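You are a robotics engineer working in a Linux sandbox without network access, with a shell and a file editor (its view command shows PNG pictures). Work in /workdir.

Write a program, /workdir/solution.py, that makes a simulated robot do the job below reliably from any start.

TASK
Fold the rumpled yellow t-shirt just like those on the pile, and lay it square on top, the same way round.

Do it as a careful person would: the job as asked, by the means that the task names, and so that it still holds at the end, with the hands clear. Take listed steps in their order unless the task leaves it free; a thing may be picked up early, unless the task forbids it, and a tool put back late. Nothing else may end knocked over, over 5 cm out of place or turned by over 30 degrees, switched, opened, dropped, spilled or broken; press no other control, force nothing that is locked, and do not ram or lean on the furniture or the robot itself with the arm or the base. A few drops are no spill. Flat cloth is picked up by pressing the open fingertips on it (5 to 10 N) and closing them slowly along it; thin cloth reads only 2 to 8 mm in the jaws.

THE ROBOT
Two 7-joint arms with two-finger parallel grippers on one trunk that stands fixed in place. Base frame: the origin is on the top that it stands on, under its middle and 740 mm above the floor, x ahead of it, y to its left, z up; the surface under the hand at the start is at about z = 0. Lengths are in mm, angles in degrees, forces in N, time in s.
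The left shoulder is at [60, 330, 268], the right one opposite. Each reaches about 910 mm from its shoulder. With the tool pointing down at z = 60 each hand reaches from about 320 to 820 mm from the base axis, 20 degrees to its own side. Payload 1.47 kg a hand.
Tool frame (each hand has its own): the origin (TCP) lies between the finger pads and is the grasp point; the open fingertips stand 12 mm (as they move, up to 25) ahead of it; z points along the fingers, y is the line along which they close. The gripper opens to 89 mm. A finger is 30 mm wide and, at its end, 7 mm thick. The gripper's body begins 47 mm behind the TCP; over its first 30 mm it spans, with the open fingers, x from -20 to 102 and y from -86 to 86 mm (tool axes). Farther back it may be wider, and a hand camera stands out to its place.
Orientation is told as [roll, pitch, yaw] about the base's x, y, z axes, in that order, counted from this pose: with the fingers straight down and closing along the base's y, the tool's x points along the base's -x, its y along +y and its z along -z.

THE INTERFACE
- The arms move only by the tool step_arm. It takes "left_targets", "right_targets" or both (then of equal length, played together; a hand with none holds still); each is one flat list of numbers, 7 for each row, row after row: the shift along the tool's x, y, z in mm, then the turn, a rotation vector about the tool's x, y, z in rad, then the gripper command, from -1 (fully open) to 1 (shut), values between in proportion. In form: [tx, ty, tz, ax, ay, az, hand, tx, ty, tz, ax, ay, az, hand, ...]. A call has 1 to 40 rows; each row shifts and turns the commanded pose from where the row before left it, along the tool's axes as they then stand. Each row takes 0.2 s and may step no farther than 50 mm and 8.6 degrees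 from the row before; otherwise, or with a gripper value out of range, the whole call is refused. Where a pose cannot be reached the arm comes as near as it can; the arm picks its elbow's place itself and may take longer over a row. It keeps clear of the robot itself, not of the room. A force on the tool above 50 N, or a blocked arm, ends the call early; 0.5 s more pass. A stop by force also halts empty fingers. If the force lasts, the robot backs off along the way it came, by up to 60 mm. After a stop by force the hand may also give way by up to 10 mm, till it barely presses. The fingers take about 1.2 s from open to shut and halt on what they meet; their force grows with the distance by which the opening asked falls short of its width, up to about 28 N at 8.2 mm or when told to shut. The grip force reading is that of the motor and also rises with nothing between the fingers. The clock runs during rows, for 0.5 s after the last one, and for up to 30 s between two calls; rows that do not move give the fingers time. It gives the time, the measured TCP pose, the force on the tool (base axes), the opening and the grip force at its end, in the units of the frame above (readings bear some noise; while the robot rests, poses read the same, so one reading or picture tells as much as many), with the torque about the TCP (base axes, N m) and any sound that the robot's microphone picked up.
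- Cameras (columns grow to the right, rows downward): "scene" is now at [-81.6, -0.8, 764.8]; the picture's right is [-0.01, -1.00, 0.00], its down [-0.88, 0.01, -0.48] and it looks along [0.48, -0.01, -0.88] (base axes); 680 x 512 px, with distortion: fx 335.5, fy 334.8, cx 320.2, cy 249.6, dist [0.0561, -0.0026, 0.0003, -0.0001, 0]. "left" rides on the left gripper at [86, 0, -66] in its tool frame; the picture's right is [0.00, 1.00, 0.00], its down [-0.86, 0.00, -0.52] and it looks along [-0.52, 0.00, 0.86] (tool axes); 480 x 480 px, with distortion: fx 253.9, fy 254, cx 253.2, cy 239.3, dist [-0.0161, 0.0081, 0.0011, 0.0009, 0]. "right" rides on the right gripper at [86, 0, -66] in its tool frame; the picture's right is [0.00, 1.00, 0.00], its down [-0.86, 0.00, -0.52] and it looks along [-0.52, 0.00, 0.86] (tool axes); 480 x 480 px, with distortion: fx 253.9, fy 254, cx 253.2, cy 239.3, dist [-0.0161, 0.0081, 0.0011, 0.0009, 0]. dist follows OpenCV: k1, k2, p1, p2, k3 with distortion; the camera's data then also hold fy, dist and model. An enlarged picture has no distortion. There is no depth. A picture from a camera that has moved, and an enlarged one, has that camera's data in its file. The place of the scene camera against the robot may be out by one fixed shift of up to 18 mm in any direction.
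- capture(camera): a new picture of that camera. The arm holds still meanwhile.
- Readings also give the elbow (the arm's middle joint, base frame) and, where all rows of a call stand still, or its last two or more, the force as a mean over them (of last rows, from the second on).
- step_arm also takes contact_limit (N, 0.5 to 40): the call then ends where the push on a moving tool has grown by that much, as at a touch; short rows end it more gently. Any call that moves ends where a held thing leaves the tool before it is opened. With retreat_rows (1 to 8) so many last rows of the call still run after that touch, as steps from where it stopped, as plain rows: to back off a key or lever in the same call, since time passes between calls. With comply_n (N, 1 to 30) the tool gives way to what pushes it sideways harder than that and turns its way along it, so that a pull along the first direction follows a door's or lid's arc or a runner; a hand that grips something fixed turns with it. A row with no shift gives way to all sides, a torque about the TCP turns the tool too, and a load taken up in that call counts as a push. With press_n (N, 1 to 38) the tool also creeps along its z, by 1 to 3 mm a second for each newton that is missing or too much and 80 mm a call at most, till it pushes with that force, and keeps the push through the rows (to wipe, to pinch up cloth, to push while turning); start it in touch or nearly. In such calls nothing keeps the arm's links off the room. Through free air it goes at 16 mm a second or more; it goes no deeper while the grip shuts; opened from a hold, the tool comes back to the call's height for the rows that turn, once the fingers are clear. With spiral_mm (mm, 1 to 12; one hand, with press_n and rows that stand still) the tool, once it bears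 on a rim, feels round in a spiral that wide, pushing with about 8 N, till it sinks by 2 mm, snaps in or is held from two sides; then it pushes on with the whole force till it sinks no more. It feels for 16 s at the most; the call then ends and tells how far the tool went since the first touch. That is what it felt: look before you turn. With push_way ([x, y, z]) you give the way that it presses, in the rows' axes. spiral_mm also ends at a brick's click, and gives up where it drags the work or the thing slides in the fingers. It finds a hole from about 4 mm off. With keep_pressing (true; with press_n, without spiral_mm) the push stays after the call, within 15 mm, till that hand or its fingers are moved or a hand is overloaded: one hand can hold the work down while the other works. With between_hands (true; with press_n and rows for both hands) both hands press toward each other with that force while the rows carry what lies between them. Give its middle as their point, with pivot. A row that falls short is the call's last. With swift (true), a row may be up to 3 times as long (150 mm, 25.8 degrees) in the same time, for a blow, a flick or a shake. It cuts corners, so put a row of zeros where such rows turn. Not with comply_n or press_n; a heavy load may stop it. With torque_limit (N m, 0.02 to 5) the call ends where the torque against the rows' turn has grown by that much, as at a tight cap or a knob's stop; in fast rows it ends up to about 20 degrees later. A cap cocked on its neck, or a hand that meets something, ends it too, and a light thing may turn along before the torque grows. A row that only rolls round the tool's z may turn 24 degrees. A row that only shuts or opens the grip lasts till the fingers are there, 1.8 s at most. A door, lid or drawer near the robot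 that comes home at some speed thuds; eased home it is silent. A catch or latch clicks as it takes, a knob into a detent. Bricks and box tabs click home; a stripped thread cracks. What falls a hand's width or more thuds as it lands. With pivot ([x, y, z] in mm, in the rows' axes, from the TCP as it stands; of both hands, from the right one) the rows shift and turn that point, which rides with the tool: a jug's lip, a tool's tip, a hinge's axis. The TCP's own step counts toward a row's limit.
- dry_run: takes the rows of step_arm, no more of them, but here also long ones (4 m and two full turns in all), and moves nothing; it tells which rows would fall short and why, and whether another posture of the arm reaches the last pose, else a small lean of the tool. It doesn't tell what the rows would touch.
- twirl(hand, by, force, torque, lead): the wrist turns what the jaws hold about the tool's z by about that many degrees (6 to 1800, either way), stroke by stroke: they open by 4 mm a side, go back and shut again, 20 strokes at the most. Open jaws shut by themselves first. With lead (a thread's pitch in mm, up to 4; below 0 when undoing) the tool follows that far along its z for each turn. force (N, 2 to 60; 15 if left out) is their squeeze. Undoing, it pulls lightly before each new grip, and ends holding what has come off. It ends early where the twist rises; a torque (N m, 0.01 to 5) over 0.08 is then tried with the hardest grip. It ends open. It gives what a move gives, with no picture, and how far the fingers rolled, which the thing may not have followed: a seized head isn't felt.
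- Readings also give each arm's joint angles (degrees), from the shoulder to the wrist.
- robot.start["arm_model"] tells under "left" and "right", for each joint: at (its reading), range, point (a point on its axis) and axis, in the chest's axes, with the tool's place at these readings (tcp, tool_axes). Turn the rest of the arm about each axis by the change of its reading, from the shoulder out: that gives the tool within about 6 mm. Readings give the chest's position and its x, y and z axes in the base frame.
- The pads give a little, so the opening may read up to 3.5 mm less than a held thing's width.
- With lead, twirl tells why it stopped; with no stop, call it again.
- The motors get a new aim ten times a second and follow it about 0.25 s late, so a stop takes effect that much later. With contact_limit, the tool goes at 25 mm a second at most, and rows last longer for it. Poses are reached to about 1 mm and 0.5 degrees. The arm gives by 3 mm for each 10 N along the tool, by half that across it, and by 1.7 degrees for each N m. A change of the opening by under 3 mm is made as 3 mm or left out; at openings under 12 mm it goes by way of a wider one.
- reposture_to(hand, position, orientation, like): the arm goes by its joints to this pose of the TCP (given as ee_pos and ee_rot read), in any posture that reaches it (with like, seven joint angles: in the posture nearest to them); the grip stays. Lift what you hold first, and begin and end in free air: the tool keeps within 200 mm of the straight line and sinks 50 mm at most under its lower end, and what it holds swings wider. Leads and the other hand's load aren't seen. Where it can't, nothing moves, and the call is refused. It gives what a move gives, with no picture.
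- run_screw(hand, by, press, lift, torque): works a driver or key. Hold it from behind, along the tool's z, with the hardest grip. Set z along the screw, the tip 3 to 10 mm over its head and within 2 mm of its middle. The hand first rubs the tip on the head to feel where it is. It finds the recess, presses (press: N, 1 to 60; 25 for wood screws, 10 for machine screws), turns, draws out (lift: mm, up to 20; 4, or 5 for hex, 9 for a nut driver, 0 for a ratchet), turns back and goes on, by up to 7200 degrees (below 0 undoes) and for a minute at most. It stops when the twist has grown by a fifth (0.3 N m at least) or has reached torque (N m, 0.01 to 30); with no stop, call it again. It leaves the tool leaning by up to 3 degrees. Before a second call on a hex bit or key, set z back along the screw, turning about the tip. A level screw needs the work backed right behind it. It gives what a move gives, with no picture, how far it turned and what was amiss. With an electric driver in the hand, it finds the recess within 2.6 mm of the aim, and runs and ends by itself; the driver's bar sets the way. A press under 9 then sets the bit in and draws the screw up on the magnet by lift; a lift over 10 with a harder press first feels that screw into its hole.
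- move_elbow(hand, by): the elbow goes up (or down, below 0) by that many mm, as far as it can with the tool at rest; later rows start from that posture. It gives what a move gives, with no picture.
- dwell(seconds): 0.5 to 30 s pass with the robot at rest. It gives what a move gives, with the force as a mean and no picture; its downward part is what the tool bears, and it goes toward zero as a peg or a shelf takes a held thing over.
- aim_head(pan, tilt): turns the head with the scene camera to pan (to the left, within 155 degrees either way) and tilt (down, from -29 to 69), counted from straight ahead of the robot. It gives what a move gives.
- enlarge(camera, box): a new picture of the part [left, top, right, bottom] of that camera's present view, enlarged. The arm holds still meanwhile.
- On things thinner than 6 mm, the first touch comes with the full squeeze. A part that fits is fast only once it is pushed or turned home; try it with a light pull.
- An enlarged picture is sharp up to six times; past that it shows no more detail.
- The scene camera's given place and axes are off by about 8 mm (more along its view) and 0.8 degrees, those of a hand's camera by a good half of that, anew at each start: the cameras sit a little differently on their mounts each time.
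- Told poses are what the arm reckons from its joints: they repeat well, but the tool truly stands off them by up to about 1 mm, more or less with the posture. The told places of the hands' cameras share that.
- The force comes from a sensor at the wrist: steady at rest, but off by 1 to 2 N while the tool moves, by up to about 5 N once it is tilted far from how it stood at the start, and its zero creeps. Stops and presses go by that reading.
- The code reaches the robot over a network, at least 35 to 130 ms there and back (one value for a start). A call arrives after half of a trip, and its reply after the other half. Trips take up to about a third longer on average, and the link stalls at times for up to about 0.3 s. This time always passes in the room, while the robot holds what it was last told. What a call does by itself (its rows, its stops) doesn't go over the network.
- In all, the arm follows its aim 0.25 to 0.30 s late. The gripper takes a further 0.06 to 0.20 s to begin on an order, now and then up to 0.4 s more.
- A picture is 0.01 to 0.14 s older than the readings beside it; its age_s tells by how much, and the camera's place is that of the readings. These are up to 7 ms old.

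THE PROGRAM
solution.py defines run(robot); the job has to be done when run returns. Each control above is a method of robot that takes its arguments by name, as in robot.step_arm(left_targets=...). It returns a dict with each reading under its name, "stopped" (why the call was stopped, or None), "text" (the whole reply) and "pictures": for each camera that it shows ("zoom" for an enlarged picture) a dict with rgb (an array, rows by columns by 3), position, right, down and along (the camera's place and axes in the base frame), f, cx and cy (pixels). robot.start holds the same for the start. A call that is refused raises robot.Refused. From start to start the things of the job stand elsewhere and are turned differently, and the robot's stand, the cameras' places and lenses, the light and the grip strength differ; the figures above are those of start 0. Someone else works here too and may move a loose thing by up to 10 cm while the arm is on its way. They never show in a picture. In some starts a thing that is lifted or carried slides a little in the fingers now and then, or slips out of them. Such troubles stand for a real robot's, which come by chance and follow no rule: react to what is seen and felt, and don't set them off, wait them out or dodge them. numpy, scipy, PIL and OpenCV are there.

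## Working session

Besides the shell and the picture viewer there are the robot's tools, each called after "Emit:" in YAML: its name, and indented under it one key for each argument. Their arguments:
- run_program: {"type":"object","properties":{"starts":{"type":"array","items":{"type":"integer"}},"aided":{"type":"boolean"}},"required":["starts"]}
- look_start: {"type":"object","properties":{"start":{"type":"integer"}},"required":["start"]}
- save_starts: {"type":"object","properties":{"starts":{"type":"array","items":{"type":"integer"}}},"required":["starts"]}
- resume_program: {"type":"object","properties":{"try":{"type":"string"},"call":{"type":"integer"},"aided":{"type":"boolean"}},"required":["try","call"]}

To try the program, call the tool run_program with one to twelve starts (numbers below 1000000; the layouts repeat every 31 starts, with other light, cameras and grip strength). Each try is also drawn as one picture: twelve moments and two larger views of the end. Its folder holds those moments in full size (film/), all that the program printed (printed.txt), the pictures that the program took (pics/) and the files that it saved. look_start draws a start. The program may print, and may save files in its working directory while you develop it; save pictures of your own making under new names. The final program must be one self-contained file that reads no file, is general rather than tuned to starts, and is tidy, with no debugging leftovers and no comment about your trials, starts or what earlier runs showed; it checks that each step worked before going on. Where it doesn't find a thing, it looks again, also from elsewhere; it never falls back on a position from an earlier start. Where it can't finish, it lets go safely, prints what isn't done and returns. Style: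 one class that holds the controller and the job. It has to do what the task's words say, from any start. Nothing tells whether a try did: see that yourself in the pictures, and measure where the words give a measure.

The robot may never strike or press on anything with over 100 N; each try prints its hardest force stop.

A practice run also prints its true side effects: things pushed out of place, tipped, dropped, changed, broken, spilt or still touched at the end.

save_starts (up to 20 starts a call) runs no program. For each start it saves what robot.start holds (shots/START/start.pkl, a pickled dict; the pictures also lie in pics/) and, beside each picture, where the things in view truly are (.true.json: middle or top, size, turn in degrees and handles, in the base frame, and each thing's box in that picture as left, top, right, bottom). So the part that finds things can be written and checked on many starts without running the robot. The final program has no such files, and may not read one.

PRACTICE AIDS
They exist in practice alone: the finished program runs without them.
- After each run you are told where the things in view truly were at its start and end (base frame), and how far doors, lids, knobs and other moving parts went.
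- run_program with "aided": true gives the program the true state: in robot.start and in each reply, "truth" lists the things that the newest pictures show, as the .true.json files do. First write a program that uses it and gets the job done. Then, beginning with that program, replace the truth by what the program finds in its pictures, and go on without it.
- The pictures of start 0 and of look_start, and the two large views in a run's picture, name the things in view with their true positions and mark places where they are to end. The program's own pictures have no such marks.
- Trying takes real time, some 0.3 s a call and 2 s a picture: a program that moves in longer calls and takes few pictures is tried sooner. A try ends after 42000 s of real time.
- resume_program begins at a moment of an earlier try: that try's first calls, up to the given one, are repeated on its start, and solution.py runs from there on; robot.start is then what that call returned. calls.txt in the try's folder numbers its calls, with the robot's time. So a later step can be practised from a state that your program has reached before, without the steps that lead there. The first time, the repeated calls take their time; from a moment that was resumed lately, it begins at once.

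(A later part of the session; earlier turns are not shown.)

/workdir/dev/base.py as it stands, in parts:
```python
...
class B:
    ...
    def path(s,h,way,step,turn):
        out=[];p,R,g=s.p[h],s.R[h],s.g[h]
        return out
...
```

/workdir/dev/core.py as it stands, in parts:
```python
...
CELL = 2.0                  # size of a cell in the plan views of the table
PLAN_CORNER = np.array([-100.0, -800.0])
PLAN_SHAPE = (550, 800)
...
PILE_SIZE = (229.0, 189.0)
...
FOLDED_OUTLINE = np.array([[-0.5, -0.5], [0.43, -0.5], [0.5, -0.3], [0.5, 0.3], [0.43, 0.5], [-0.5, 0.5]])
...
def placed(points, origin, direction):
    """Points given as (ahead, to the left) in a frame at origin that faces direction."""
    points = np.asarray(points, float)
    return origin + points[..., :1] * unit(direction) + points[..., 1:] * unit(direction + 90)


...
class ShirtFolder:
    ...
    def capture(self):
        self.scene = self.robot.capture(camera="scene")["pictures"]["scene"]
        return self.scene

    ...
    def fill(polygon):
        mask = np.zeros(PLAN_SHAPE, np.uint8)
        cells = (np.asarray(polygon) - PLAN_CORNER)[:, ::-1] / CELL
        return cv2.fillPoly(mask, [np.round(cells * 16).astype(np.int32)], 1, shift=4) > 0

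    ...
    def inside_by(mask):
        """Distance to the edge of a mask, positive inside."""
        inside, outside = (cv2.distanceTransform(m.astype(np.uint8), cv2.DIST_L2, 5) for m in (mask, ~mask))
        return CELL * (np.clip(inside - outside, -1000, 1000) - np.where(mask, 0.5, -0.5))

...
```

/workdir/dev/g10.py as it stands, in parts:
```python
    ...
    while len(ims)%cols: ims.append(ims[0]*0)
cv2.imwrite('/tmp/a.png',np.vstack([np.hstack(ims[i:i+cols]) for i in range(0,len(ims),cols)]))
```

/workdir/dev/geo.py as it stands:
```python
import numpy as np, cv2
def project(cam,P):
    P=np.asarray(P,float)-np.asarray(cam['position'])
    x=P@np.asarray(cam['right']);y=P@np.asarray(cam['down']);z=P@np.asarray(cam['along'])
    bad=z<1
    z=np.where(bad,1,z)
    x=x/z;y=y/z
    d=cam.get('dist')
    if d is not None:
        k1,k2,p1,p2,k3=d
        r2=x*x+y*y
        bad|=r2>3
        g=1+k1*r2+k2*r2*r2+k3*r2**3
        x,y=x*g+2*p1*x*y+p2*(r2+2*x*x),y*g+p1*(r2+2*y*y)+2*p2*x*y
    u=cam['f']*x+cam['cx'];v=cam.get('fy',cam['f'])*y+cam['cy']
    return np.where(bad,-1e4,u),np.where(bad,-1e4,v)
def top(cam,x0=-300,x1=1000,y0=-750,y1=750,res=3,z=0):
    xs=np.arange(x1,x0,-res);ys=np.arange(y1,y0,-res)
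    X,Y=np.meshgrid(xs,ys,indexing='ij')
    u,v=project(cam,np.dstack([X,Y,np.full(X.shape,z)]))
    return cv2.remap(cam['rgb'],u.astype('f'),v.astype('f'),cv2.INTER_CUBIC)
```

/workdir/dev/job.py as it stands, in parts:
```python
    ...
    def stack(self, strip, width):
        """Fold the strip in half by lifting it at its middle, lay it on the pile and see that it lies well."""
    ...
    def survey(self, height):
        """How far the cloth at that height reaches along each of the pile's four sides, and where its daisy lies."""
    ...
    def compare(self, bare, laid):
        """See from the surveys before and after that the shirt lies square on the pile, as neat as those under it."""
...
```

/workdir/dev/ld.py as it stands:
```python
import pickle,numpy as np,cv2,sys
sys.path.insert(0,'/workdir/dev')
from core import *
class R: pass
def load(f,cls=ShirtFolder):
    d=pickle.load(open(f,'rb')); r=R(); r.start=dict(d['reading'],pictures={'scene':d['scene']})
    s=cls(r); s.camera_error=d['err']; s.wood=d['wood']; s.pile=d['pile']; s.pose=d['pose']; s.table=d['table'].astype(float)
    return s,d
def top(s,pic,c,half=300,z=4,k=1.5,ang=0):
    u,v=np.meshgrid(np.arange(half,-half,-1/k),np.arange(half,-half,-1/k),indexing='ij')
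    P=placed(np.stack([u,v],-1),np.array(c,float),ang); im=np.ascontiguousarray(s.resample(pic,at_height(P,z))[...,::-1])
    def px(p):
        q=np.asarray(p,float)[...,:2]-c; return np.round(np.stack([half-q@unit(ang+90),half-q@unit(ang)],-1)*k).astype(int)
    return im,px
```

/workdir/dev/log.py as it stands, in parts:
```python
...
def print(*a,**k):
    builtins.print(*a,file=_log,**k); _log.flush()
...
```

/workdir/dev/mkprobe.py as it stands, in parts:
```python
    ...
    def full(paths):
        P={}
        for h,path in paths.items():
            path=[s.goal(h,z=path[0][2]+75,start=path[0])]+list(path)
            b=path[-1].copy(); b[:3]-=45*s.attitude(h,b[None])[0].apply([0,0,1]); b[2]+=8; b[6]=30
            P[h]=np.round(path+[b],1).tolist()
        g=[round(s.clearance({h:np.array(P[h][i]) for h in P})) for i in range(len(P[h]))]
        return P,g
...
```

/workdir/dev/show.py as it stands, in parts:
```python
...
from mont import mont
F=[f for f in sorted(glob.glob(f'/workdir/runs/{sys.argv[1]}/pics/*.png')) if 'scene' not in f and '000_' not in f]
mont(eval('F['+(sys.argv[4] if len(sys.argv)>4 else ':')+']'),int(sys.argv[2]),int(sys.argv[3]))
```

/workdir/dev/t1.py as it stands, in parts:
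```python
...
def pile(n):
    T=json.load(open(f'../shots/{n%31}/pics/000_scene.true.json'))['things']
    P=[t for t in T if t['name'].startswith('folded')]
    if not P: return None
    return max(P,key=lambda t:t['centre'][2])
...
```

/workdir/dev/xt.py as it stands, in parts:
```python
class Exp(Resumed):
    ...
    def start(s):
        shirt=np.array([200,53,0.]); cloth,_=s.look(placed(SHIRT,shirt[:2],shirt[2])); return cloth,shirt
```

View /workdir/runs/025_start373/film.png

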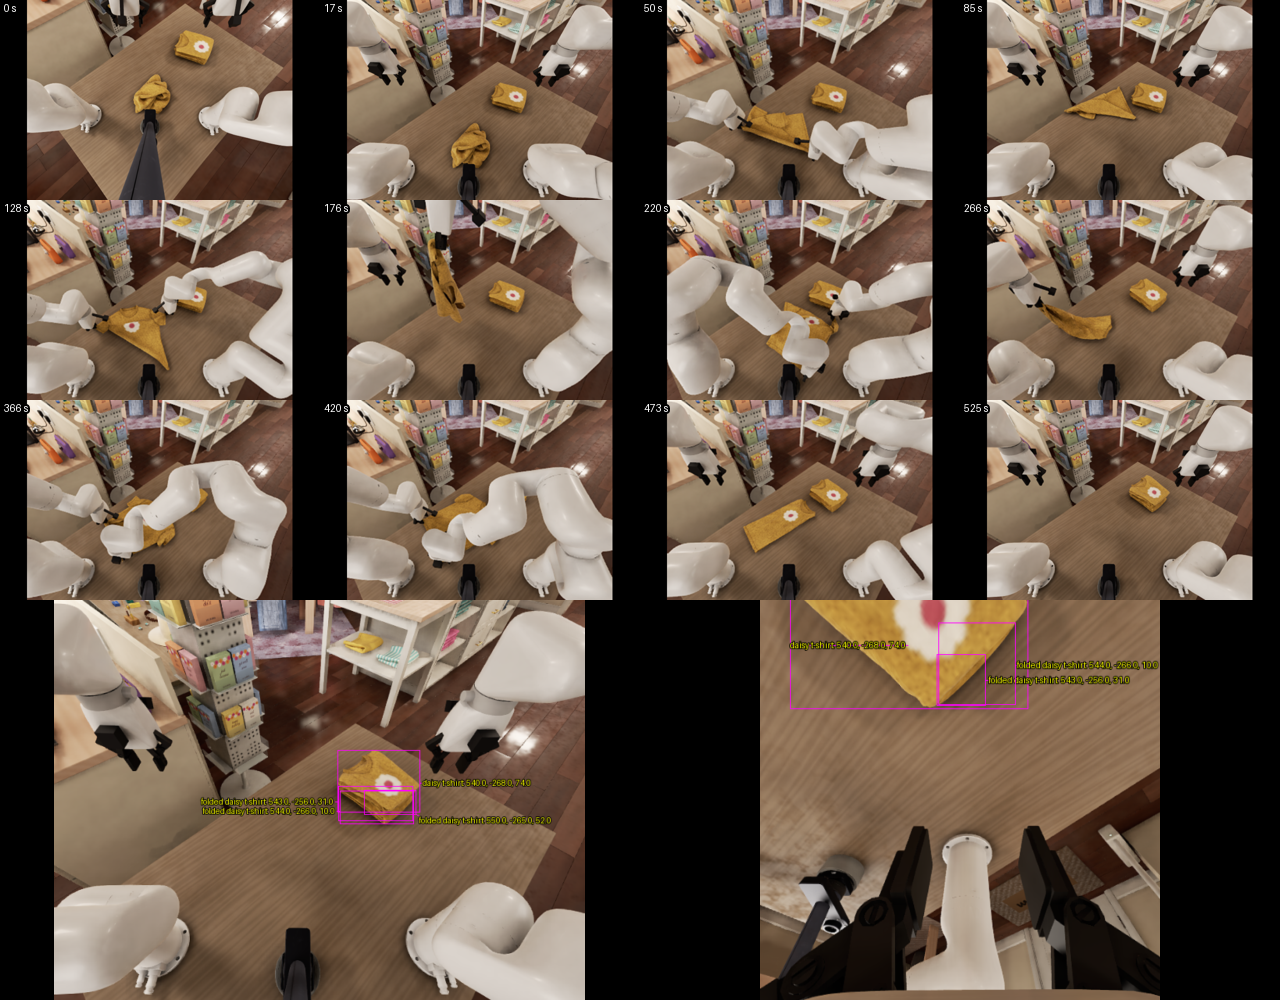

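```bash
cd /workdir; cat > dev/h1.py <<'E'
"""h1.py cols size RUNDIR [from to] : montage of a try's zoom / hand pictures"""
import sys,glob,cv2,numpy as np,os
cols,S=int(sys.argv[1]),int(sys.argv[2]); r=glob.glob(f'/workdir/runs/{sys.argv[3]}*')[0]
a,b=(int(sys.argv[4]),int(sys.argv[5])) if len(sys.argv)>5 else (0,9999)
kinds=sys.argv[6].split(',') if len(sys.argv)>6 else ['zoom','left','right']
ims=[]
for f in sorted(glob.glob(r+'/pics/*.png')):
    n,k=os.path.basename(f)[:-4].split('_')
    if not(a<=int(n)<=b) or k not in kinds: continue
    im=cv2.imread(f); h,w=im.shape[:2]; s=min(S/w,0.75*S/h); im=cv2.resize(im,None,fx=s,fy=s,interpolation=cv2.INTER_AREA)
    o=np.zeros((int(.75*S)+1,S+1,3),np.uint8); o[:im.shape[0],:im.shape[1]]=im[:o.shape[0],:o.shape[1]]
    cv2.putText(o,n+k[0],(3,14),0,.5,(255,255,0),1); ims.append(o)
while len(ims)%cols: ims.append(ims[0]*0)
cv2.imwrite('/tmp/a.png',np.vstack([np.hstack(ims[i:i+cols]) for i in range(0,len(ims),cols)])); print(len(ims))
E
python3 dev/h1.py 7 250 025_start373 14 230; ls runs/025_start373/pics/*.png | xargs -n1 basename | tr '\n' ' ' | sed 's/.png//g'; echo; awk '{printf "%s:%s:%s ",$1,$2,substr($4,1,4)}' runs/025_start373/calls.txt | cut -c1-2600; ls runs/025_start373/film
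```

```text
35
000_left 000_right 000_scene 005_scene 007_zoom 009_zoom 012_zoom 014_scene 015_scene 016_zoom 017_scene 018_scene 019_zoom 026_zoom 033_zoom 036_zoom 043_zoom 046_zoom 072_scene 073_scene 074_zoom 081_zoom 088_zoom 090_zoom 098_zoom 101_zoom 113_scene 114_scene 115_zoom 121_zoom 127_zoom 130_zoom 137_zoom 142_scene 143_zoom 149_zoom 155_scene 156_zoom 157_scene 158_zoom 164_zoom 170_zoom 172_zoom 179_zoom 181_zoom 191_zoom 196_scene 197_zoom 202_zoom 207_scene 208_zoom 213_zoom 218_scene 219_zoom 224_zoom 230_scene 231_zoom 240_zoom 253_zoom 254_scene 255_zoom 257_right 278_right 
1:3.5:repo 2:7.1:repo 3:8.3:aim_ 4:8.4:capt 5:10.5:step 6:10.6:enla 7:12.1:step 8:12.2:enla 9:13.5:step 10:13.5:enla 11:15.9:step 12:15.9:capt 13:16.2:capt 14:16.4:enla 15:16.6:capt 16:16.8:capt 17:16.9:enla 18:19.4:step 19:23.8:step 20:26.8:step 21:29.9:step 22:30.0:enla 23:32.7:step 24:36.7:step 25:40.0:step 26:43.7:step 27:43.7:enla 28:49.8:step 29:49.9:enla 30:51.5:step 31:54.2:step 32:58.6:step 33:61.2:step 34:63.5:step 35:63.5:enla 36:70.2:step 37:70.2:enla 38:71.8:step 39:74.3:step 40:75.6:step 41:75.7:dry_ 42:75.7:dry_ 43:75.8:dry_ 44:75.9:dry_ 45:75.9:dry_ 46:76.0:dry_ 47:76.0:dry_ 48:76.1:dry_ 49:76.1:dry_ 50:76.2:dry_ 51:76.2:dry_ 52:76.3:dry_ 53:76.4:dry_ 54:76.4:dry_ 55:76.5:dry_ 56:76.5:dry_ 57:78.9:repo 58:80.8:step 59:82.2:step 60:85.2:step 61:85.2:capt 62:85.4:capt 63:85.5:enla 64:88.2:step 65:92.0:step 66:95.2:step 67:98.7:step 68:98.8:enla 69:101.1:step 70:105.3:step 71:108.6:step 72:111.9:step 73:112.0:enla 74:117.3:step 75:117.3:enla 76:120.0:step 77:124.0:step 78:127.9:step 79:130.3:step 80:132.7:step 81:132.8:enla 82:138.9:step 83:138.9:enla 84:140.5:step 85:144.2:step 86:148.2:step 87:150.2:step 88:152.0:step 89:156.0:step 90:157.7:step 91:161.0:step 92:163.9:repo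 93:163.9:capt 94:164.0:capt 95:164.2:enla 96:166.7:step 97:171.3:step 98:176.1:step 99:179.4:step 100:179.5:enla 101:182.4:step 102:186.0:step 103:189.4:step 104:192.4:step 105:192.4:enla 106:197.5:step 107:197.6:enla 108:199.2:step 109:201.6:step 110:205.7:step 111:208.3:step 112:210.4:step 113:210.4:enla 114:218.2:step 115:219.8:step 116:222.6:step 117:222.6:capt 118:222.8:enla 119:226.0:step 120:230.8:step 121:233.4:step 122:236.1:step 123:236.2:enla 124:243.4:step 125:248.4:step 126:249.8:step 127:252.3:step 128:252.3:capt 129:252.6:enla 130:252.8:capt 131:252.9:enla 132:255.2:step 133:260.2:step 134:263.0:step 135:266.2:step 136:266.3:enla 137:269.4:step 138:278.1:step 139:281.8:step 140:284.6:step 141:284.7:enla 142:289.8:step 143:289.8:enla 144:292.1:step 145:294.4:step 146:302.6:step 147:305.1:step 148:307.3:step 149:307.4:enla 150:314.3:step 151:314.3:enla 152:316.0:step 153:319.8:step 154:321.9:step 155:324.8:repo 156:327.5:step 157:331.5:step 158:334.3:step 159:335.9:step 160:336.0:enla 161:342.8:step 162:344.4:step 163:347.5:step 164:347.5:capt 165:347.7:enla 166:350.7:step 167:354.9:step 168:357.9:step 169:359.3:step 170:359.3:enla 171:366.3:step 172:367.9:step 173:370.6:step 174:370.7:capt 175:370.8:enla 176:373.7:step 177:382.2:step 178:384.8:step 179:386.2:step 180:386.3:enla 181:393.4:step 182:395.1:step 183:398.4:step 184:398.5:capt 185:398.7:enla 186:4
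00_0s.png
01_17s.png
02_50s.png
03_85s.png
04_128s.png
05_176s.png
06_220s.png
07_266s.png
08_366s.png
09_420s.png
10_473s.png
11_525s.png
```

View /tmp/a.png

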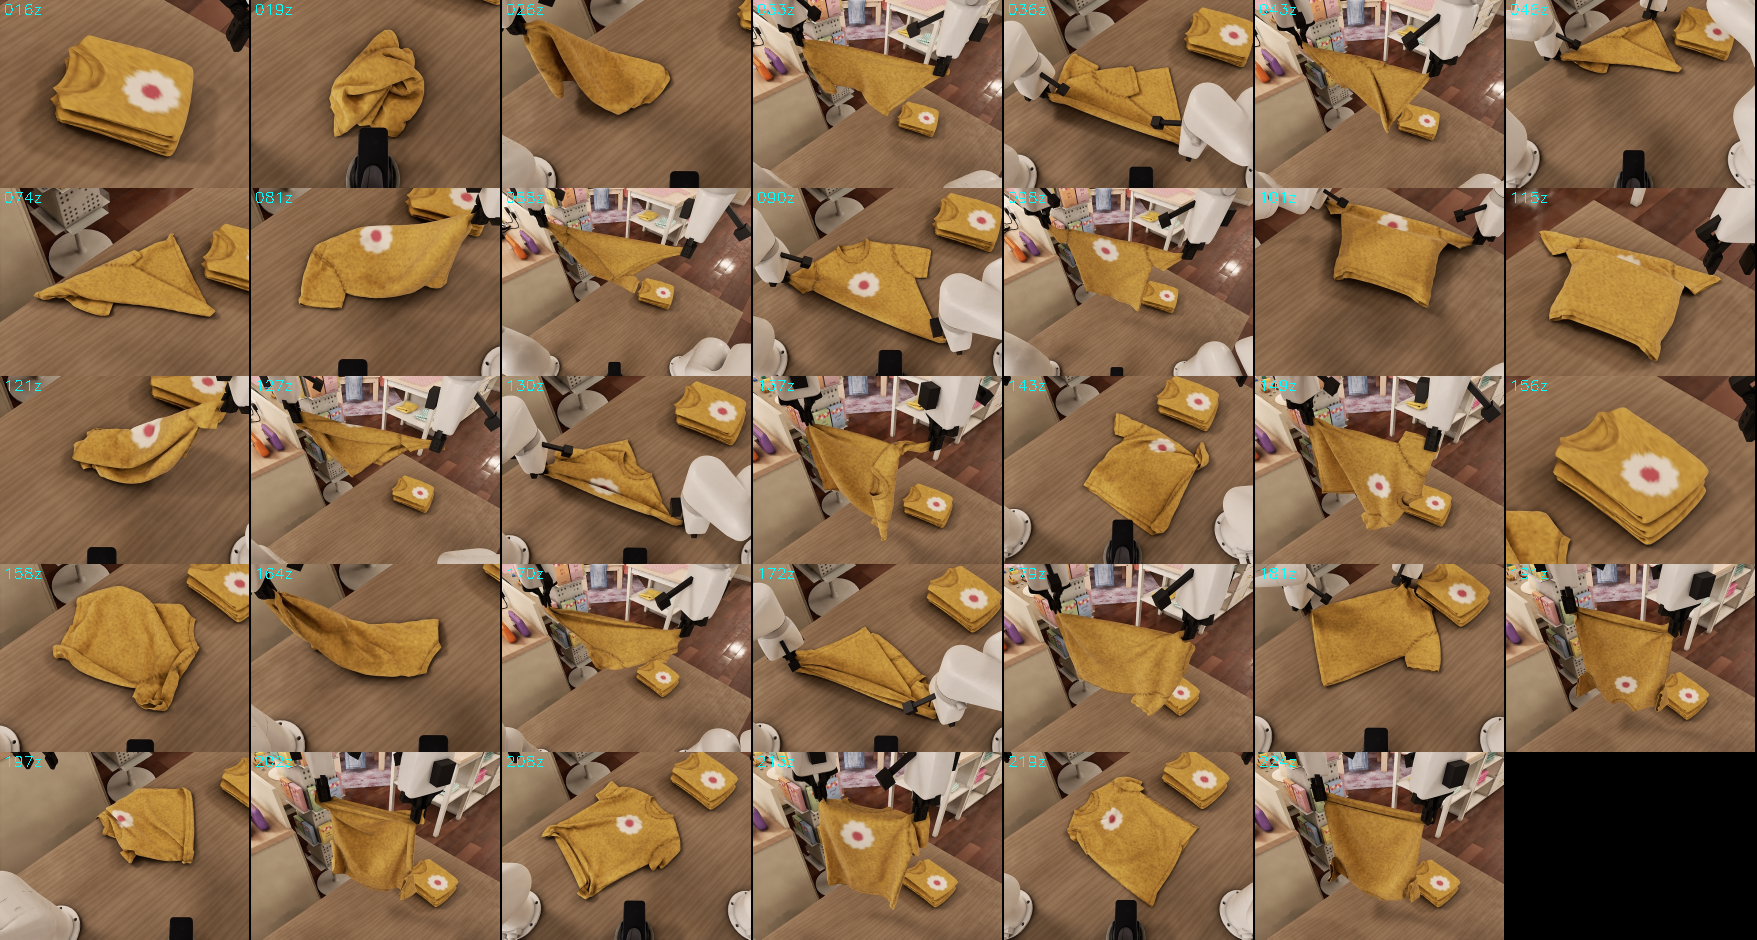

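```bash
cd /workdir/dev; cat > h2.py <<'E'
"""h2.py cols k RUN [all] : hand-camera pictures of unaided tries, laid out on the true pile's frame (piles.txt), with the program's survey"""
import sys,re,glob,json,os,numpy as np,cv2
exec(open('core.py').read()+open('job.py').read())
import ld
cols,k=int(sys.argv[1]),float(sys.argv[2]); ims=[]
P={l.split()[0]:np.array(l.split()[1:],float) for l in open('piles.txt')}
def pic(f):
    d=json.load(open(f[:-4]+'.json')); d['rgb']=cv2.imread(f)[...,::-1].copy(); return d
for r in sorted(sum((glob.glob(f'../runs/{a}*') for a in sys.argv[3].split(',')),[])):
    st=r.split('start')[1]; x,y,a=P[st][:3]
    s=ShirtFolder.__new__(ShirtFolder); s.camera_error=np.zeros(6); s.grid=PLAN_CORNER+CELL*np.stack(np.indices(PLAN_SHAPE),-1)
    s.pile=np.array([x,y,a+90,55]); s.table=np.full(PLAN_SHAPE,500.)
    s.from_pile=-s.inside_by(s.fill(placed(FOLDED_OUTLINE*PILE_SIZE,s.pile[:2],s.pile[2])))
    F=[f for f in sorted(glob.glob(r+'/pics/*.png')) if ('left' in f or 'right' in f) and '000_' not in f]
    pairs=list(zip(F[::2],F[1::2]))
    for b,l in pairs if len(sys.argv)>4 else pairs[-1:]:
        s.overlook=lambda:pic(b); bare=s.survey(55); s.overlook=lambda:pic(l); laid=s.survey(85)
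        txt=[]; s.note=lambda *w:txt.append(' '.join(str(x) for x in w[1:]))
        try: s.compare(bare,laid); ok='ok'
        except Lost: ok='BAD'
        t=re.sub(r'\. *',' ',txt[0] if txt else ''); del s.note
        im,px=ld.top(s,pic(l),s.pile[:2],150,z=73,k=k,ang=s.pile[2]); cv2.polylines(im,[px(placed(FOLDED_OUTLINE*PILE_SIZE,s.pile[:2],s.pile[2]))],True,(255,0,0),1)
        cv2.putText(im,st+' '+ok+' '+t,(3,13),0,.42,(255,255,0),1); ims.append(cv2.resize(im,(int(300*k),)*2)); print(st,os.path.basename(l),ok,t)
while len(ims)%cols: ims.append(ims[0]*0)
cv2.imwrite('/tmp/a.png',np.vstack([np.hstack(ims[i:i+cols]) for i in range(0,len(ims),cols)]))
E
cat > piles.txt <<'E'
372 280 -264 -119
373 550 -265 -50
374 302 -238 -59
375 301 -350 -87
376 274 -212 -94
377 318 -359 -115
378 515 -295 -69
379 328 -267 -109
380 305 484 111
381 390 -361 -65
382 687 127 5
383 331 433 117
E
python3 h2.py 4 1.25 025 all
```

```text
372 131_left.png ok [2 5 0 0 ] [3 2 3 ] [4 0 ]
373 278_right.png ok [-3 3 0 1 ] [ 3 13 6 ] [3 0 ]
374 115_left.png ok [-2 3 1 8 ] [3 5 9 ] [ 2 -3 ]
375 132_right.png BAD [ 5 4 -5 24 ] [ 3 7 17 ] [ 2 -3 ]
375 262_right.png ok [-8 10 2 -1 ] [ 4 10 2 ] [ 1 -2 ]
376 134_left.png BAD [-2 6 20 4 ] [ 4 16 8 ] [1 7 ]
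376 360_left.png ok [ 0 5 -1 12 ] [ 4 10 7 ] [ 8 -9 ]
377 110_right.png ok [1 3 9 9 ] [ 6 11 5 ] [  6 -14 ]
378 166_right.png ok [-3 3 5 11 ] [2 6 7 ] [ 2 -5 ]
379 188_left.png ok [-11 9 10 6 ] [ 5 12 4 ] [-3 -4 ]
380 186_left.png ok [ 5 -4 6 1 ] [ 3 12 3 ] [ 6 -6 ]
381 163_right.png ok [-4 3 0 16 ] [3 4 8 ] [ 4 -6 ]
382 145_left.png BAD [ 5 3 8 15 ] [ 6 9 15 ] [ 7 -3 ]
382 251_left.png BAD [-3 4 6 18 ] [ 5 9 16 ] [2 1 ]
382 396_left.png BAD [ 0 3 8 18 ] [ 4 7 13 ] [10 -5 ]
383 114_left.png ok [2 5 6 7 ] [ 6 10 3 ] [ 8 -8 ]
```

View /tmp/a.png

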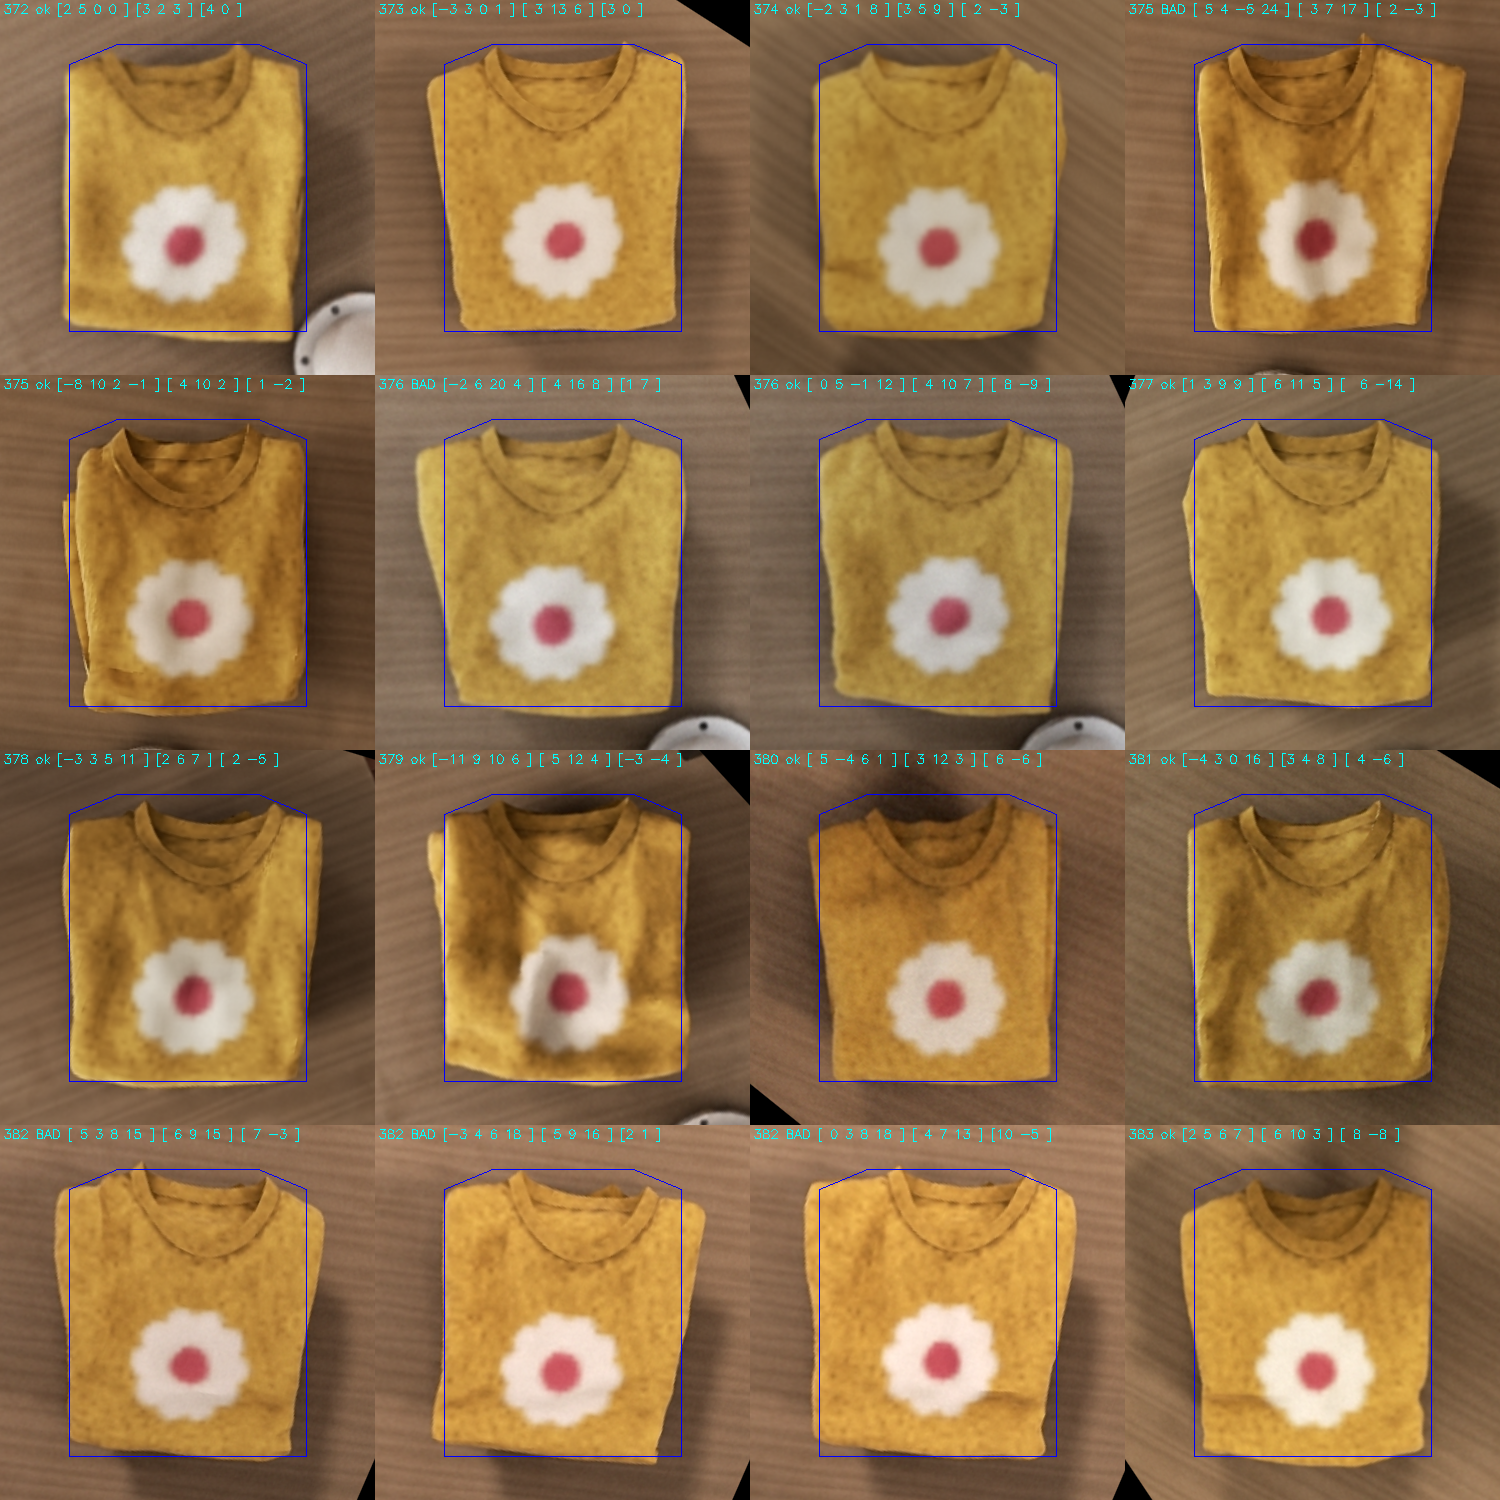

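```bash
cd /workdir/dev; cat > a10.py <<'E'
import glob,re,numpy as np
rows=[]
nums=lambda s:[float(x) for x in re.findall(r'-?\d+\.?\d*',s)]
for f in sorted(glob.glob('../runs/02[0-4]_*/log.txt')):
    st=ro=None
    for l in open(f):
        if l.startswith('strip'): st=nums(re.findall(r'\[[^\]]*\]',l)[1])
        if l.startswith('rolled'): ro=[nums(x) for x in re.findall(r'\[[^\]]*\]',l)]
        if l.startswith('laid') and ro:
            o,j,s=[nums(x) for x in re.findall(r'\[[^\]]*\]',l)]
            n=int(f.split('start')[1].split('/')[0])
            rows.append([int(f[8:11]),n%31,*st,np.mean(ro[0]),np.mean(ro[1]),o[2],o[3],o[2]+o[3],j[1],j[2]])
R=np.array(rows); np.set_printoptions(linewidth=150,suppress=True,precision=1)
for r in R[np.argsort(R[:,1],kind='stable')]: print(' '.join(f'{x:4.0f}' for x in r))
m=np.abs(R[:,8]-12)<30
X=np.c_[np.ones(len(R)),R[:,2]-175,R[:,3]-168,(R[:,4]+R[:,5])/2-12,R[:,0]==24][m]
for name,y in(('sum',R[m,8]),('jut',R[m,9]+R[m,10])):
    b=np.linalg.lstsq(X,y,rcond=None)[0]; e=y-X@b; print(name,b.round(2).tolist(),'se',(e.std()*np.sqrt(np.diag(np.linalg.inv(X.T@X)))).round(2).tolist(),'res',e.std().round(1),y.std().round(1))
E
python3 a10.py
```

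```text
  22    0  184  190   15    8   11   13   24    2   11
  22    1  191  162   14   13   20    1   21   13    5
  24    2  173  169   11   11    1    4    5   10    5
  22    4  163  174   10    7   -3    9    6    8    6
  24    6  183  177   15   15    3   17   20    9    8
  22    8  169  156    7    7   15   -5   10   17    3
  24    9  169  168   10   10   -2   12   10    8    8
  22   10  182  175   -4   15   11   25   36    8   15
  24   11  183  162   12   12    8    6   14   10   11
  22   12  185  176   15   15    5   10   15    4    7
  22   14  180  178   15   15    7    1    8   10    3
  24   15  190  165   15   15    7   12   19   11    8
  24   16  168  169   10   10    5   13   18   11    7
  24   17  178  161   11   11   -8    9    1    6    6
  22   19  184  175   15   10    3    6    9    6    2
  24   20  173  162   12   10   23    0   23   17    6
  24   20  167  162   10    8    2   -8   -6    6    2
  24   21  188  179   15   15    6    6   12    6    2
  22   22  185  183   15   15   10    8   18    7    3
  22   23  183  165   13   13    3   19   22    6    9
  24   25  166  176   12   12   -7   16    9    2    8
  24   27  164  163    8    8   -8    5   -3    6    7
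  24   30  180  174   14   14   -1   15   14    8    7
sum [9.62, 0.89, 0.3, -1.75, -0.15] se [2.97, 0.25, 0.2, 0.77, 3.35] res 6.8 9.3
jut [13.57, 0.28, -0.18, -0.89, 1.1] se [1.61, 0.13, 0.11, 0.42, 1.81] res 3.7 4.5
```

```bash
cd /workdir; cat > solution.py <<'E'
def run(robot):
    print({k: v for k, v in robot.start.items() if k not in ("pictures", "arm_model", "text")})
    print(robot.start.get("text"))
    robot.capture(camera="scene")
    robot.capture(camera="right")
E
sed -n 120,128p runs/025_start373/calls.txt
```

```text
120 230.8 s step_arm
121 233.4 s step_arm
122 236.1 s step_arm
123 236.2 s enlarge
124 243.4 s step_arm
125 248.4 s step_arm
126 249.8 s step_arm
127 252.3 s step_arm
128 252.3 s capture
```

Emit:
resume_program:
  try: "025_start373"
  call: 124

```text
start 373: the program ran to its end; ended at 244 s after 2 calls; force stops 1, the hardest at 66 N; side effects: kt tee is still touched; picture: runs/026_start373/film.png
truly, at the start (base frame, mm): daisy t-shirt middle [190.0, -10.0, 26.0], its own corners (two of the hem, then the upper outer ends) [[208.0, -5.0, 1.0], [148.0, 23.0, 1.0], [109.0, 41.0, 5.0], [286.0, -33.0, 1.0]], the middle of its top edge [125.0, 85.0, 1.0], 23% lying open; folded daisy t-shirt middle [518.0, -266.0, 52.0], turned -22.0 degrees; folded daisy t-shirt middle [518.0, -262.0, 31.0], turned -20.0 degrees; folded daisy t-shirt middle [521.0, -268.0, 10.0], turned -23.0 degrees
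truly, at the end (base frame, mm): daisy t-shirt middle [379.0, -8.0, 14.0], its own corners (two of the hem, then the upper outer ends) [[483.0, 215.0, 30.0], [257.0, 182.0, 6.0], [127.0, -86.0, 7.0], [556.0, -134.0, 63.0]], the middle of its top edge [362.0, -189.0, 2.0], 81% lying open; folded daisy t-shirt middle [552.0, -261.0, 52.0], turned -49.0 degrees; folded daisy t-shirt middle [543.0, -256.0, 31.0], turned -45.0 degrees; folded daisy t-shirt middle [544.0, -266.0, 10.0], turned -47.0 degrees
{'stopped': 'stopped in row 34 (right hand): the force on the tool passed its limit at 66 N (the readings are from after the stop); the commanded pose is now the measured one', 'clock': 243.4, 'left_ee_pos': [485.6, 193.5, 55.3], 'left_ee_rot': [0.4, -0.2, 100.2], 'left_wrist_force': [0.2, -1.5, -0.3], 'left_torque': [0.08, 0.04, -0.01], 'left_gripper_width': 3.7, 'left_finger_force': 28.3, 'left_joint angles': [50.6, 15.2, -32.5, 132.6, 13.9, 35.7, -72.1], 'left_elbow': [158.1, 255.2, 538.9], 'right_ee_pos': [553.6, -125.7, 87.5], 'right_ee_rot': [-1.3, 0.4, 100.3], 'right_wrist_force': [-0.1, 0.7, 0.9], 'right_torque': [0.01, 0.08, 0.0], 'right_gripper_width': 4.0, 'right_finger_force': 27.6, 'right_joint angles': [14.4, 21.8, 8.9, 113.6, -5.8, 43.8, 106.4], 'right_elbow': [210.2, -282.9, 521.0], "left joints allow a turn about the tool's z of": [110.0, -280.0], "right joints allow a turn about the tool's z of": [110.0, -310.0], 'chest position': [0.1, -0.0, 268.0], 'chest axes': [[1.0, -0.0001, 0.0001], [0.0001, 1.0, 0.0], [-0.0001, 0.0, 1.0]], 'head pan, tilt': [0.0, 52.1], 'stops so far': '1, the hardest at 66 N', 'stopped in row 34 (right hand)': 'the force on the tool passed its limit at 66 N (the readings are from after the stop); the commanded pose is now the measured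 one'}
clock: 243.4
left_ee_pos: [485.6, 193.5, 55.3]
left_ee_rot: [0.4, -0.2, 100.2]
left_wrist_force: [0.2, -1.5, -0.3]
left_torque: [0.08, 0.04, -0.01]
left_gripper_width: 3.7
left_finger_force: 28.3
left_joint angles: [50.6, 15.2, -32.5, 132.6, 13.9, 35.7, -72.1]
left_elbow: [158.1, 255.2, 538.9]
right_ee_pos: [553.6, -125.7, 87.5]
right_ee_rot: [-1.3, 0.4, 100.3]
right_wrist_force: [-0.1, 0.7, 0.9]
right_torque: [0.01, 0.08, 0.0]
right_gripper_width: 4.0
right_finger_force: 27.6
right_joint angles: [14.4, 21.8, 8.9, 113.6, -5.8, 43.8, 106.4]
right_elbow: [210.2, -282.9, 521.0]
left joints allow a turn about the tool's z of: [110.0, -280.0]
right joints allow a turn about the tool's z of: [110.0, -310.0]
chest position: [0.1, -0.0, 268.0]
chest axes: [[1.0, -0.0001, 0.0001], [0.0001, 1.0, 0.0], [-0.0001, 0.0, 1.0]]
head pan, tilt: [0.0, 52.1]
stops so far: 1, the hardest at 66 N
stopped in row 34 (right hand): the force on the tool passed its limit at 66 N (the readings are from after the stop); the commanded pose is now the measured one
```

```bash
cd /workdir/dev; cp final_v10.py ../solution.py; cat > a11.py <<'E'
import glob,re,numpy as np
nums=lambda s:[float(x) for x in re.findall(r'-?\d+\.?\d*',s)]
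rows=[]
for f in sorted(glob.glob('../runs/02[2-4]_*/log.txt')):
    T=[];E=[]
    for l in open(f):
        if l.startswith('tuck 1'): T=[];E=[]
        if l.startswith('tuck'): T.append(nums(re.findall(r'\[[^\]]*\]',l)[1]))
        if re.match(r'edge -?1 \[',l): E.append(nums(re.findall(r'\[[^\]]*\]',l)[1]))
        if l.startswith('strip') and len(E)==3:
            p=nums(re.findall(r'\[[^\]]*\]',l)[2]) if l.count('[')>3 else [0,0]
            rows.append([*np.subtract(E[0],T[0]),*np.subtract(E[1],E[0]),*np.subtract(T[1],E[2]),*np.subtract(E[1],E[2]),p[1]])
R=np.array(rows); np.set_printoptions(linewidth=150,suppress=True,precision=1)
print('first out(hem,collar) | first moved by 2nd | second out | width | daisy y'); print(len(R),np.median(R,0),'\n',R.std(0))
E
python3 a11.py
```

```text
first out(hem,collar) | first moved by 2nd | second out | width | daisy y
25 [ 18.   17.   -4.   -6.    9.    8.  180.  171.   -1.3] 
 [4.4 6.1 4.5 6.1 3.9 2.5 9.2 8.3 4.5]
```

```bash
cd /workdir/dev; cat k1.py; grep -n 'issue' mock.py | cut -c1-220; sed -n 1,40p mock.py | cut -c1-200
```

```text
"""kinematic walk through every stage with ideal cloth"""
import sys,numpy as np,time,builtins
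import kin,mock
from scipy.spatial.transform import Rotation as Rot
exec(open('/workdir/dev/core.py').read()+open('/workdir/dev/job.py').read())
class KM(mock.Mock):
    taut=500; stage=''; worst={}
    def step_arm(s,left_targets=None,right_targets=None,swift=False,contact_limit=None,press_n=None,**kw):
        A={h:np.array(v,float).reshape(-1,7) for h,v in(('left',left_targets),('right',right_targets)) if v is not None}
        k=3 if swift else 1
        assert len({len(a) for a in A.values()})==1
        for h,a in A.items():
            if not 1<=len(a)<=40 or np.linalg.norm(a[:,:3],axis=1).max()>50*k or np.degrees(np.linalg.norm(a[:,3:6],axis=1).max())>8.6*k or abs(a[:,6]).max()>1 or not np.isfinite(a).all(): raise mock.Refused('rows '+str(a))
        stop=None; short=set()
        for i in range(len(a)):
            for h,a in A.items():
                p,R=s.cmd[h]; p,R=p+R@a[i,:3],R@Rot.from_rotvec(a[i,3:6]).as_matrix()
                if press_n and i==0: p=p-[0,0,5]
                s.cmd[h]=p,R
                q=s.q[h].copy(); q[2]*=.85; q,e,an=kin.ik(h,p,R,q,25); s.q[h]=q
                if e>3 or an>2:
                    if h not in short: s.issues.append((s.stage,'short',h[0],np.round(p).tolist(),round(e),round(an),np.round(q).astype(int).tolist()))
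                    short.add(h); s.cur[h]=kin.fk(h,q)[:2]
                else: s.cur[h]=p,R
                s.w[h]=max((1-a[i,6])*44.4,4)
            s.clock+=.2
            if contact_limit and np.linalg.norm(s.cur['left'][0]-s.cur['right'][0])>s.taut: stop='taut'; break
        for h in short: s.cmd[h]=s.cur[h]
        s.clock+=.6
        return s.reading(stop)
    def dry_run(s,left_targets=None,right_targets=None):
        bad=False
        for h,v in(('left',left_targets),('right',right_targets)):
            if v is None: continue
            p,R=s.cmd[h]; q=s.q[h].copy()
            for a in np.array(v).reshape(-1,7):
                n=max(1,int(np.linalg.norm(a[:3])/60),int(np.linalg.norm(a[3:6])/.25)); p0,R0=p,R
                for k in range(1,n+1):
                    p,R=p0+R0@a[:3]*k/n,R0@Rot.from_rotvec(a[3:6]*k/n).as_matrix()
                    q[2]*=.85; q,e,an=kin.ik(h,p,R,q,25)
                bad|=e>3 or an>2
        return {'text':'short by' if bad else 'ok'}
    def capture(s,camera):
        r=s.reading(); r['pictures']={camera:s.render(s.cam)}; return r
class K(ShirtFolder):
    def note(s,*w):
        if w[0]=='move' and s.pile is not None:
            n=len(next(iter(w[1].values())))
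            g=min(s.clearance(*[s.arm_balls(h,w[1][h][i] if h in w[1] else s.pose[h])[None] for h in HANDS])[0] for i in range(n)) if 'contact_limit' not in w[2] else 99
            if g<-8: s.robot.issues.append((s.robot.stage,'gap',round(g),{h[0]:np.round(p[-1]).astype(int).tolist() for h,p in w[1].items()}))
        if w[0]=='rolled': s.info.append([int(v.min()) for v in w[2].values()])
        if w[0]=='dry': s.costs.append(w[1][:1])
    def see_hanging(s): return 450,False
    def look(s,a): return s.cloth,s.cloth
    def survey(s,h): s.overlook()
    def compare(s,a,b): pass
    def in_reach(s,ch):
        p=super().in_reach(ch)
        B={h:round(min(ShirtFolder.wrist_bend(s.arm_balls(h,x)) for x in path)) for h,path in p.items()}
        if s.robot.stage!='stack': s.info.append([local(path[-1][4:6],0,s.f[2]).round().astype(int).tolist()+[B[h]] for h,path in p.items()])
        else: s.info.append(list(B.values()))
        if s.robot.stage=='stack':
            for h,path in p.items():
                L=path[:,4:6]+s.reach_lean(h,path); s.info.append((h[0],local(L[0],0,s.dirn).round().astype(int).tolist(),local(L[-1],0,s.pile[2]).round().astype(int).tolist()))
        return p
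import os
if os.environ.get('NOP'): K.wrist_bend=staticmethod(lambda b:90)
FULL=sys.argv[1][0]=='f'
if sys.argv[1][1:]: CROSS_GRIP=float(sys.argv[1][1:])
for k in map(int,sys.argv[2:]):
    m=KM(k); s=K(m); s.costs=[]; s.info=[]; s.prepare(); t=m.clock
    def st(n): m.stage=n
    try:
      if FULL:
        st('drape1'); s.take_corners({h:(np.array([380,120.*SIDE[h]+s.stage[1]*.5]),90*SIDE[h]) for h in HANDS}); m.taut=445; s.hold_up()
        f=s.place_to_drape(445,235,1); s.lay(f,1,265,305); s.release(['right'])
        st('B'); s.take_corners({'right':(placed([235,-95],f[:2],f[2]),f[2]-18)},23); s.info.append(('B',s.pose['right'].round().tolist(),round(s.splay))); m.taut=430; s.hold_up()
        st('drape2'); f=s.place_to_drape(430,270,-1); s.lay(f,-1,300,340); s.release(['left']); s.info.append(f.round().tolist())
        st('A'); s.take_corners({'left':(placed([255,100],f[:2],f[2]),f[2]+10)}); m.taut=300; s.hold_up(); s.info.append((round(s.splay),[round(s.pose[h][3]) for h in HANDS]))
        if s.way<0: st('swap'); f,b=s.place_to_swap(-s.way); s.cloth=s.fill(placed(SHIRT,f[:2],f[2])); s.swap_hands(-s.way)
        st('lay'); f=s.place_to_fold(*BY_HEM); s.cloth=s.fill(placed(SHIRT,f[:2],f[2])); s.lay_out(f,s.way,*BY_HEM)
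        st('shoulders'); s.take_shoulders(s.cloth,f); m.taut=255; s.hold_up(); s.info.append(('sh',round(s.splay),f.round().tolist())); f=s.place_to_fold(*BY_SHOULDERS); s.cloth=s.fill(placed(SHIRT,f[:2],f[2])); st('shlay'); s.lay_out(f,s.way,*BY_SHOULDERS)
      else: f=s.place_to_fold(*BY_HEM)
      sh=SHIRT.copy(); sh[:,0]=sh[:,0].clip(10,500); s.cloth=s.fill(placed(sh,f[:2],f[2]))
      c0=time.process_time(); s.f=f
      st('side1'); s.tuck_side(s.cloth,f,1,np.array([85.,85])); st('side2'); s.tuck_side(s.cloth,f,-1,np.array([-85.,-81]))
      s.dirn=f[2]; c1=time.process_time()
      st('stack'); s.stack(np.r_[placed([CROSS_CREASE,0],f[:2],f[2]),f[2]],170)
      st('off'); s.locate_pile=lambda:0; s.take_off_pile()
    except Lost as e: m.issues.append((m.stage,'LOST',str(e)))
    print('==',k,'way',s.way,''.join(s.costs),str(s.info).replace(' ','').replace("'",''))
    for i in m.issues: print('    ',*i)
    sys.stdout.flush()
29:        s.out=out; s.n=0; s.clock=0; s.rng=np.random.default_rng(start); s.issues=[]
93:    def issue(s,*a): s.issues.append(a); print('MOCK!',round(s.clock,1),*a)
110:                    if h not in short: s.issue('short',h,np.round(p),round(e),round(an),np.round(q))
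114:                if p[2]<20: s.issue('low',h,p)
124:                if over>75: s.issue('overstretched',round(over))
186:        print('== start',st,'clock',round(m.clock),'issues',len(m.issues),'real',round(time.time()-t))
"""crude offline stand-in for the robot: for catching logic / reach bugs only"""
import numpy as np,cv2,pickle,json,sys,os
from scipy.spatial.transform import Rotation as Rot
from scipy.spatial import Delaunay
import kin
from geo import project
HALF=np.array([[0,0],[0,150],[270,146],[255,205],[355,232],[402,150],[430,62],[412,0]],float)
if os.path.exists('/workdir/dev/half.npy'): HALF=np.load('/workdir/dev/half.npy')
POLY=np.vstack([HALF[1:],HALF[-2:0:-1]*[1,-1]])
def mesh(h=26):
    B=[]
    for a,b in zip(POLY,np.roll(POLY,-1,0)):
        n=max(1,int(round(np.linalg.norm(b-a)/h))); B+=[a+(b-a)*k/n for k in range(n)]
    c=POLY.astype('f')
    I=[(x,y+(h/2 if i%2 else 0)) for i,x in enumerate(np.arange(0,460,h*.87)) for y in np.arange(-260,261,h)]
    V=np.array(B+[p for p in I if cv2.pointPolygonTest(c,tuple(map(float,p)),True)>h*.55])
    T=Delaunay(V).simplices
    T=np.array([t for t in T if cv2.pointPolygonTest(c,tuple(map(float,V[t].mean(0))),True)>1])
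    E={}
    for t in T:
        for k in range(3): E.setdefault(tuple(sorted((t[k],t[k-1]))),[]).append(t[k-2])
    return V,T,np.array(list(E)),np.array([v for v in E.values() if len(v)==2])
def layouts():
    return pickle.load(open('/workdir/dev/layouts.pkl','rb'))
class Refused(Exception): pass
class Mock:
    Refused=Refused
    def __init__(s,start,out=None,flat=None):
        s.out=out; s.n=0; s.clock=0; s.rng=np.random.default_rng(start); s.issues=[]
        st=pickle.load(open(f'/workdir/shots/{start%31}/start.pkl','rb')); L=layouts()[start%31]
        s.tablepoly,s.pile,heap=L['table'],L['pile'].copy(),L['heap']
        s.cam={k:v for k,v in st['pictures']['scene'].items() if k!='rgb'}
        s.err=np.r_[s.rng.normal(0,7,3),s.rng.normal(0,.008,3)]
        s.q={h:np.array(st[h+'_joint angles']) for h in('left','right')}
        s.cmd={h:kin.fk(h,s.q[h])[:2] for h in s.q}; s.cur=dict(s.cmd); s.w={h:88.8 for h in s.q}; s.held={h:None for h in s.q}; s.F={h:np.zeros(3) for h in s.q}
        s.V,s.T,s.E,s.B=mesh(); V=s.V
        s.rest=np.linalg.norm(V[s.E[:,0]]-V[s.E[:,1]],axis=1); s.brest=np.linalg.norm(V[s.B[:,0]]-V[s.B[:,1]],axis=1)
        s.A=np.zeros((len(V),len(s.E)),'f'); s.A[s.E[:,0],np.arange(len(s.E))]=1; s.A[s.E[:,1],np.arange(len(s.E))]=-1
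        from scipy.sparse import csr_matrix
        s.A=csr_matrix(s.A)
```

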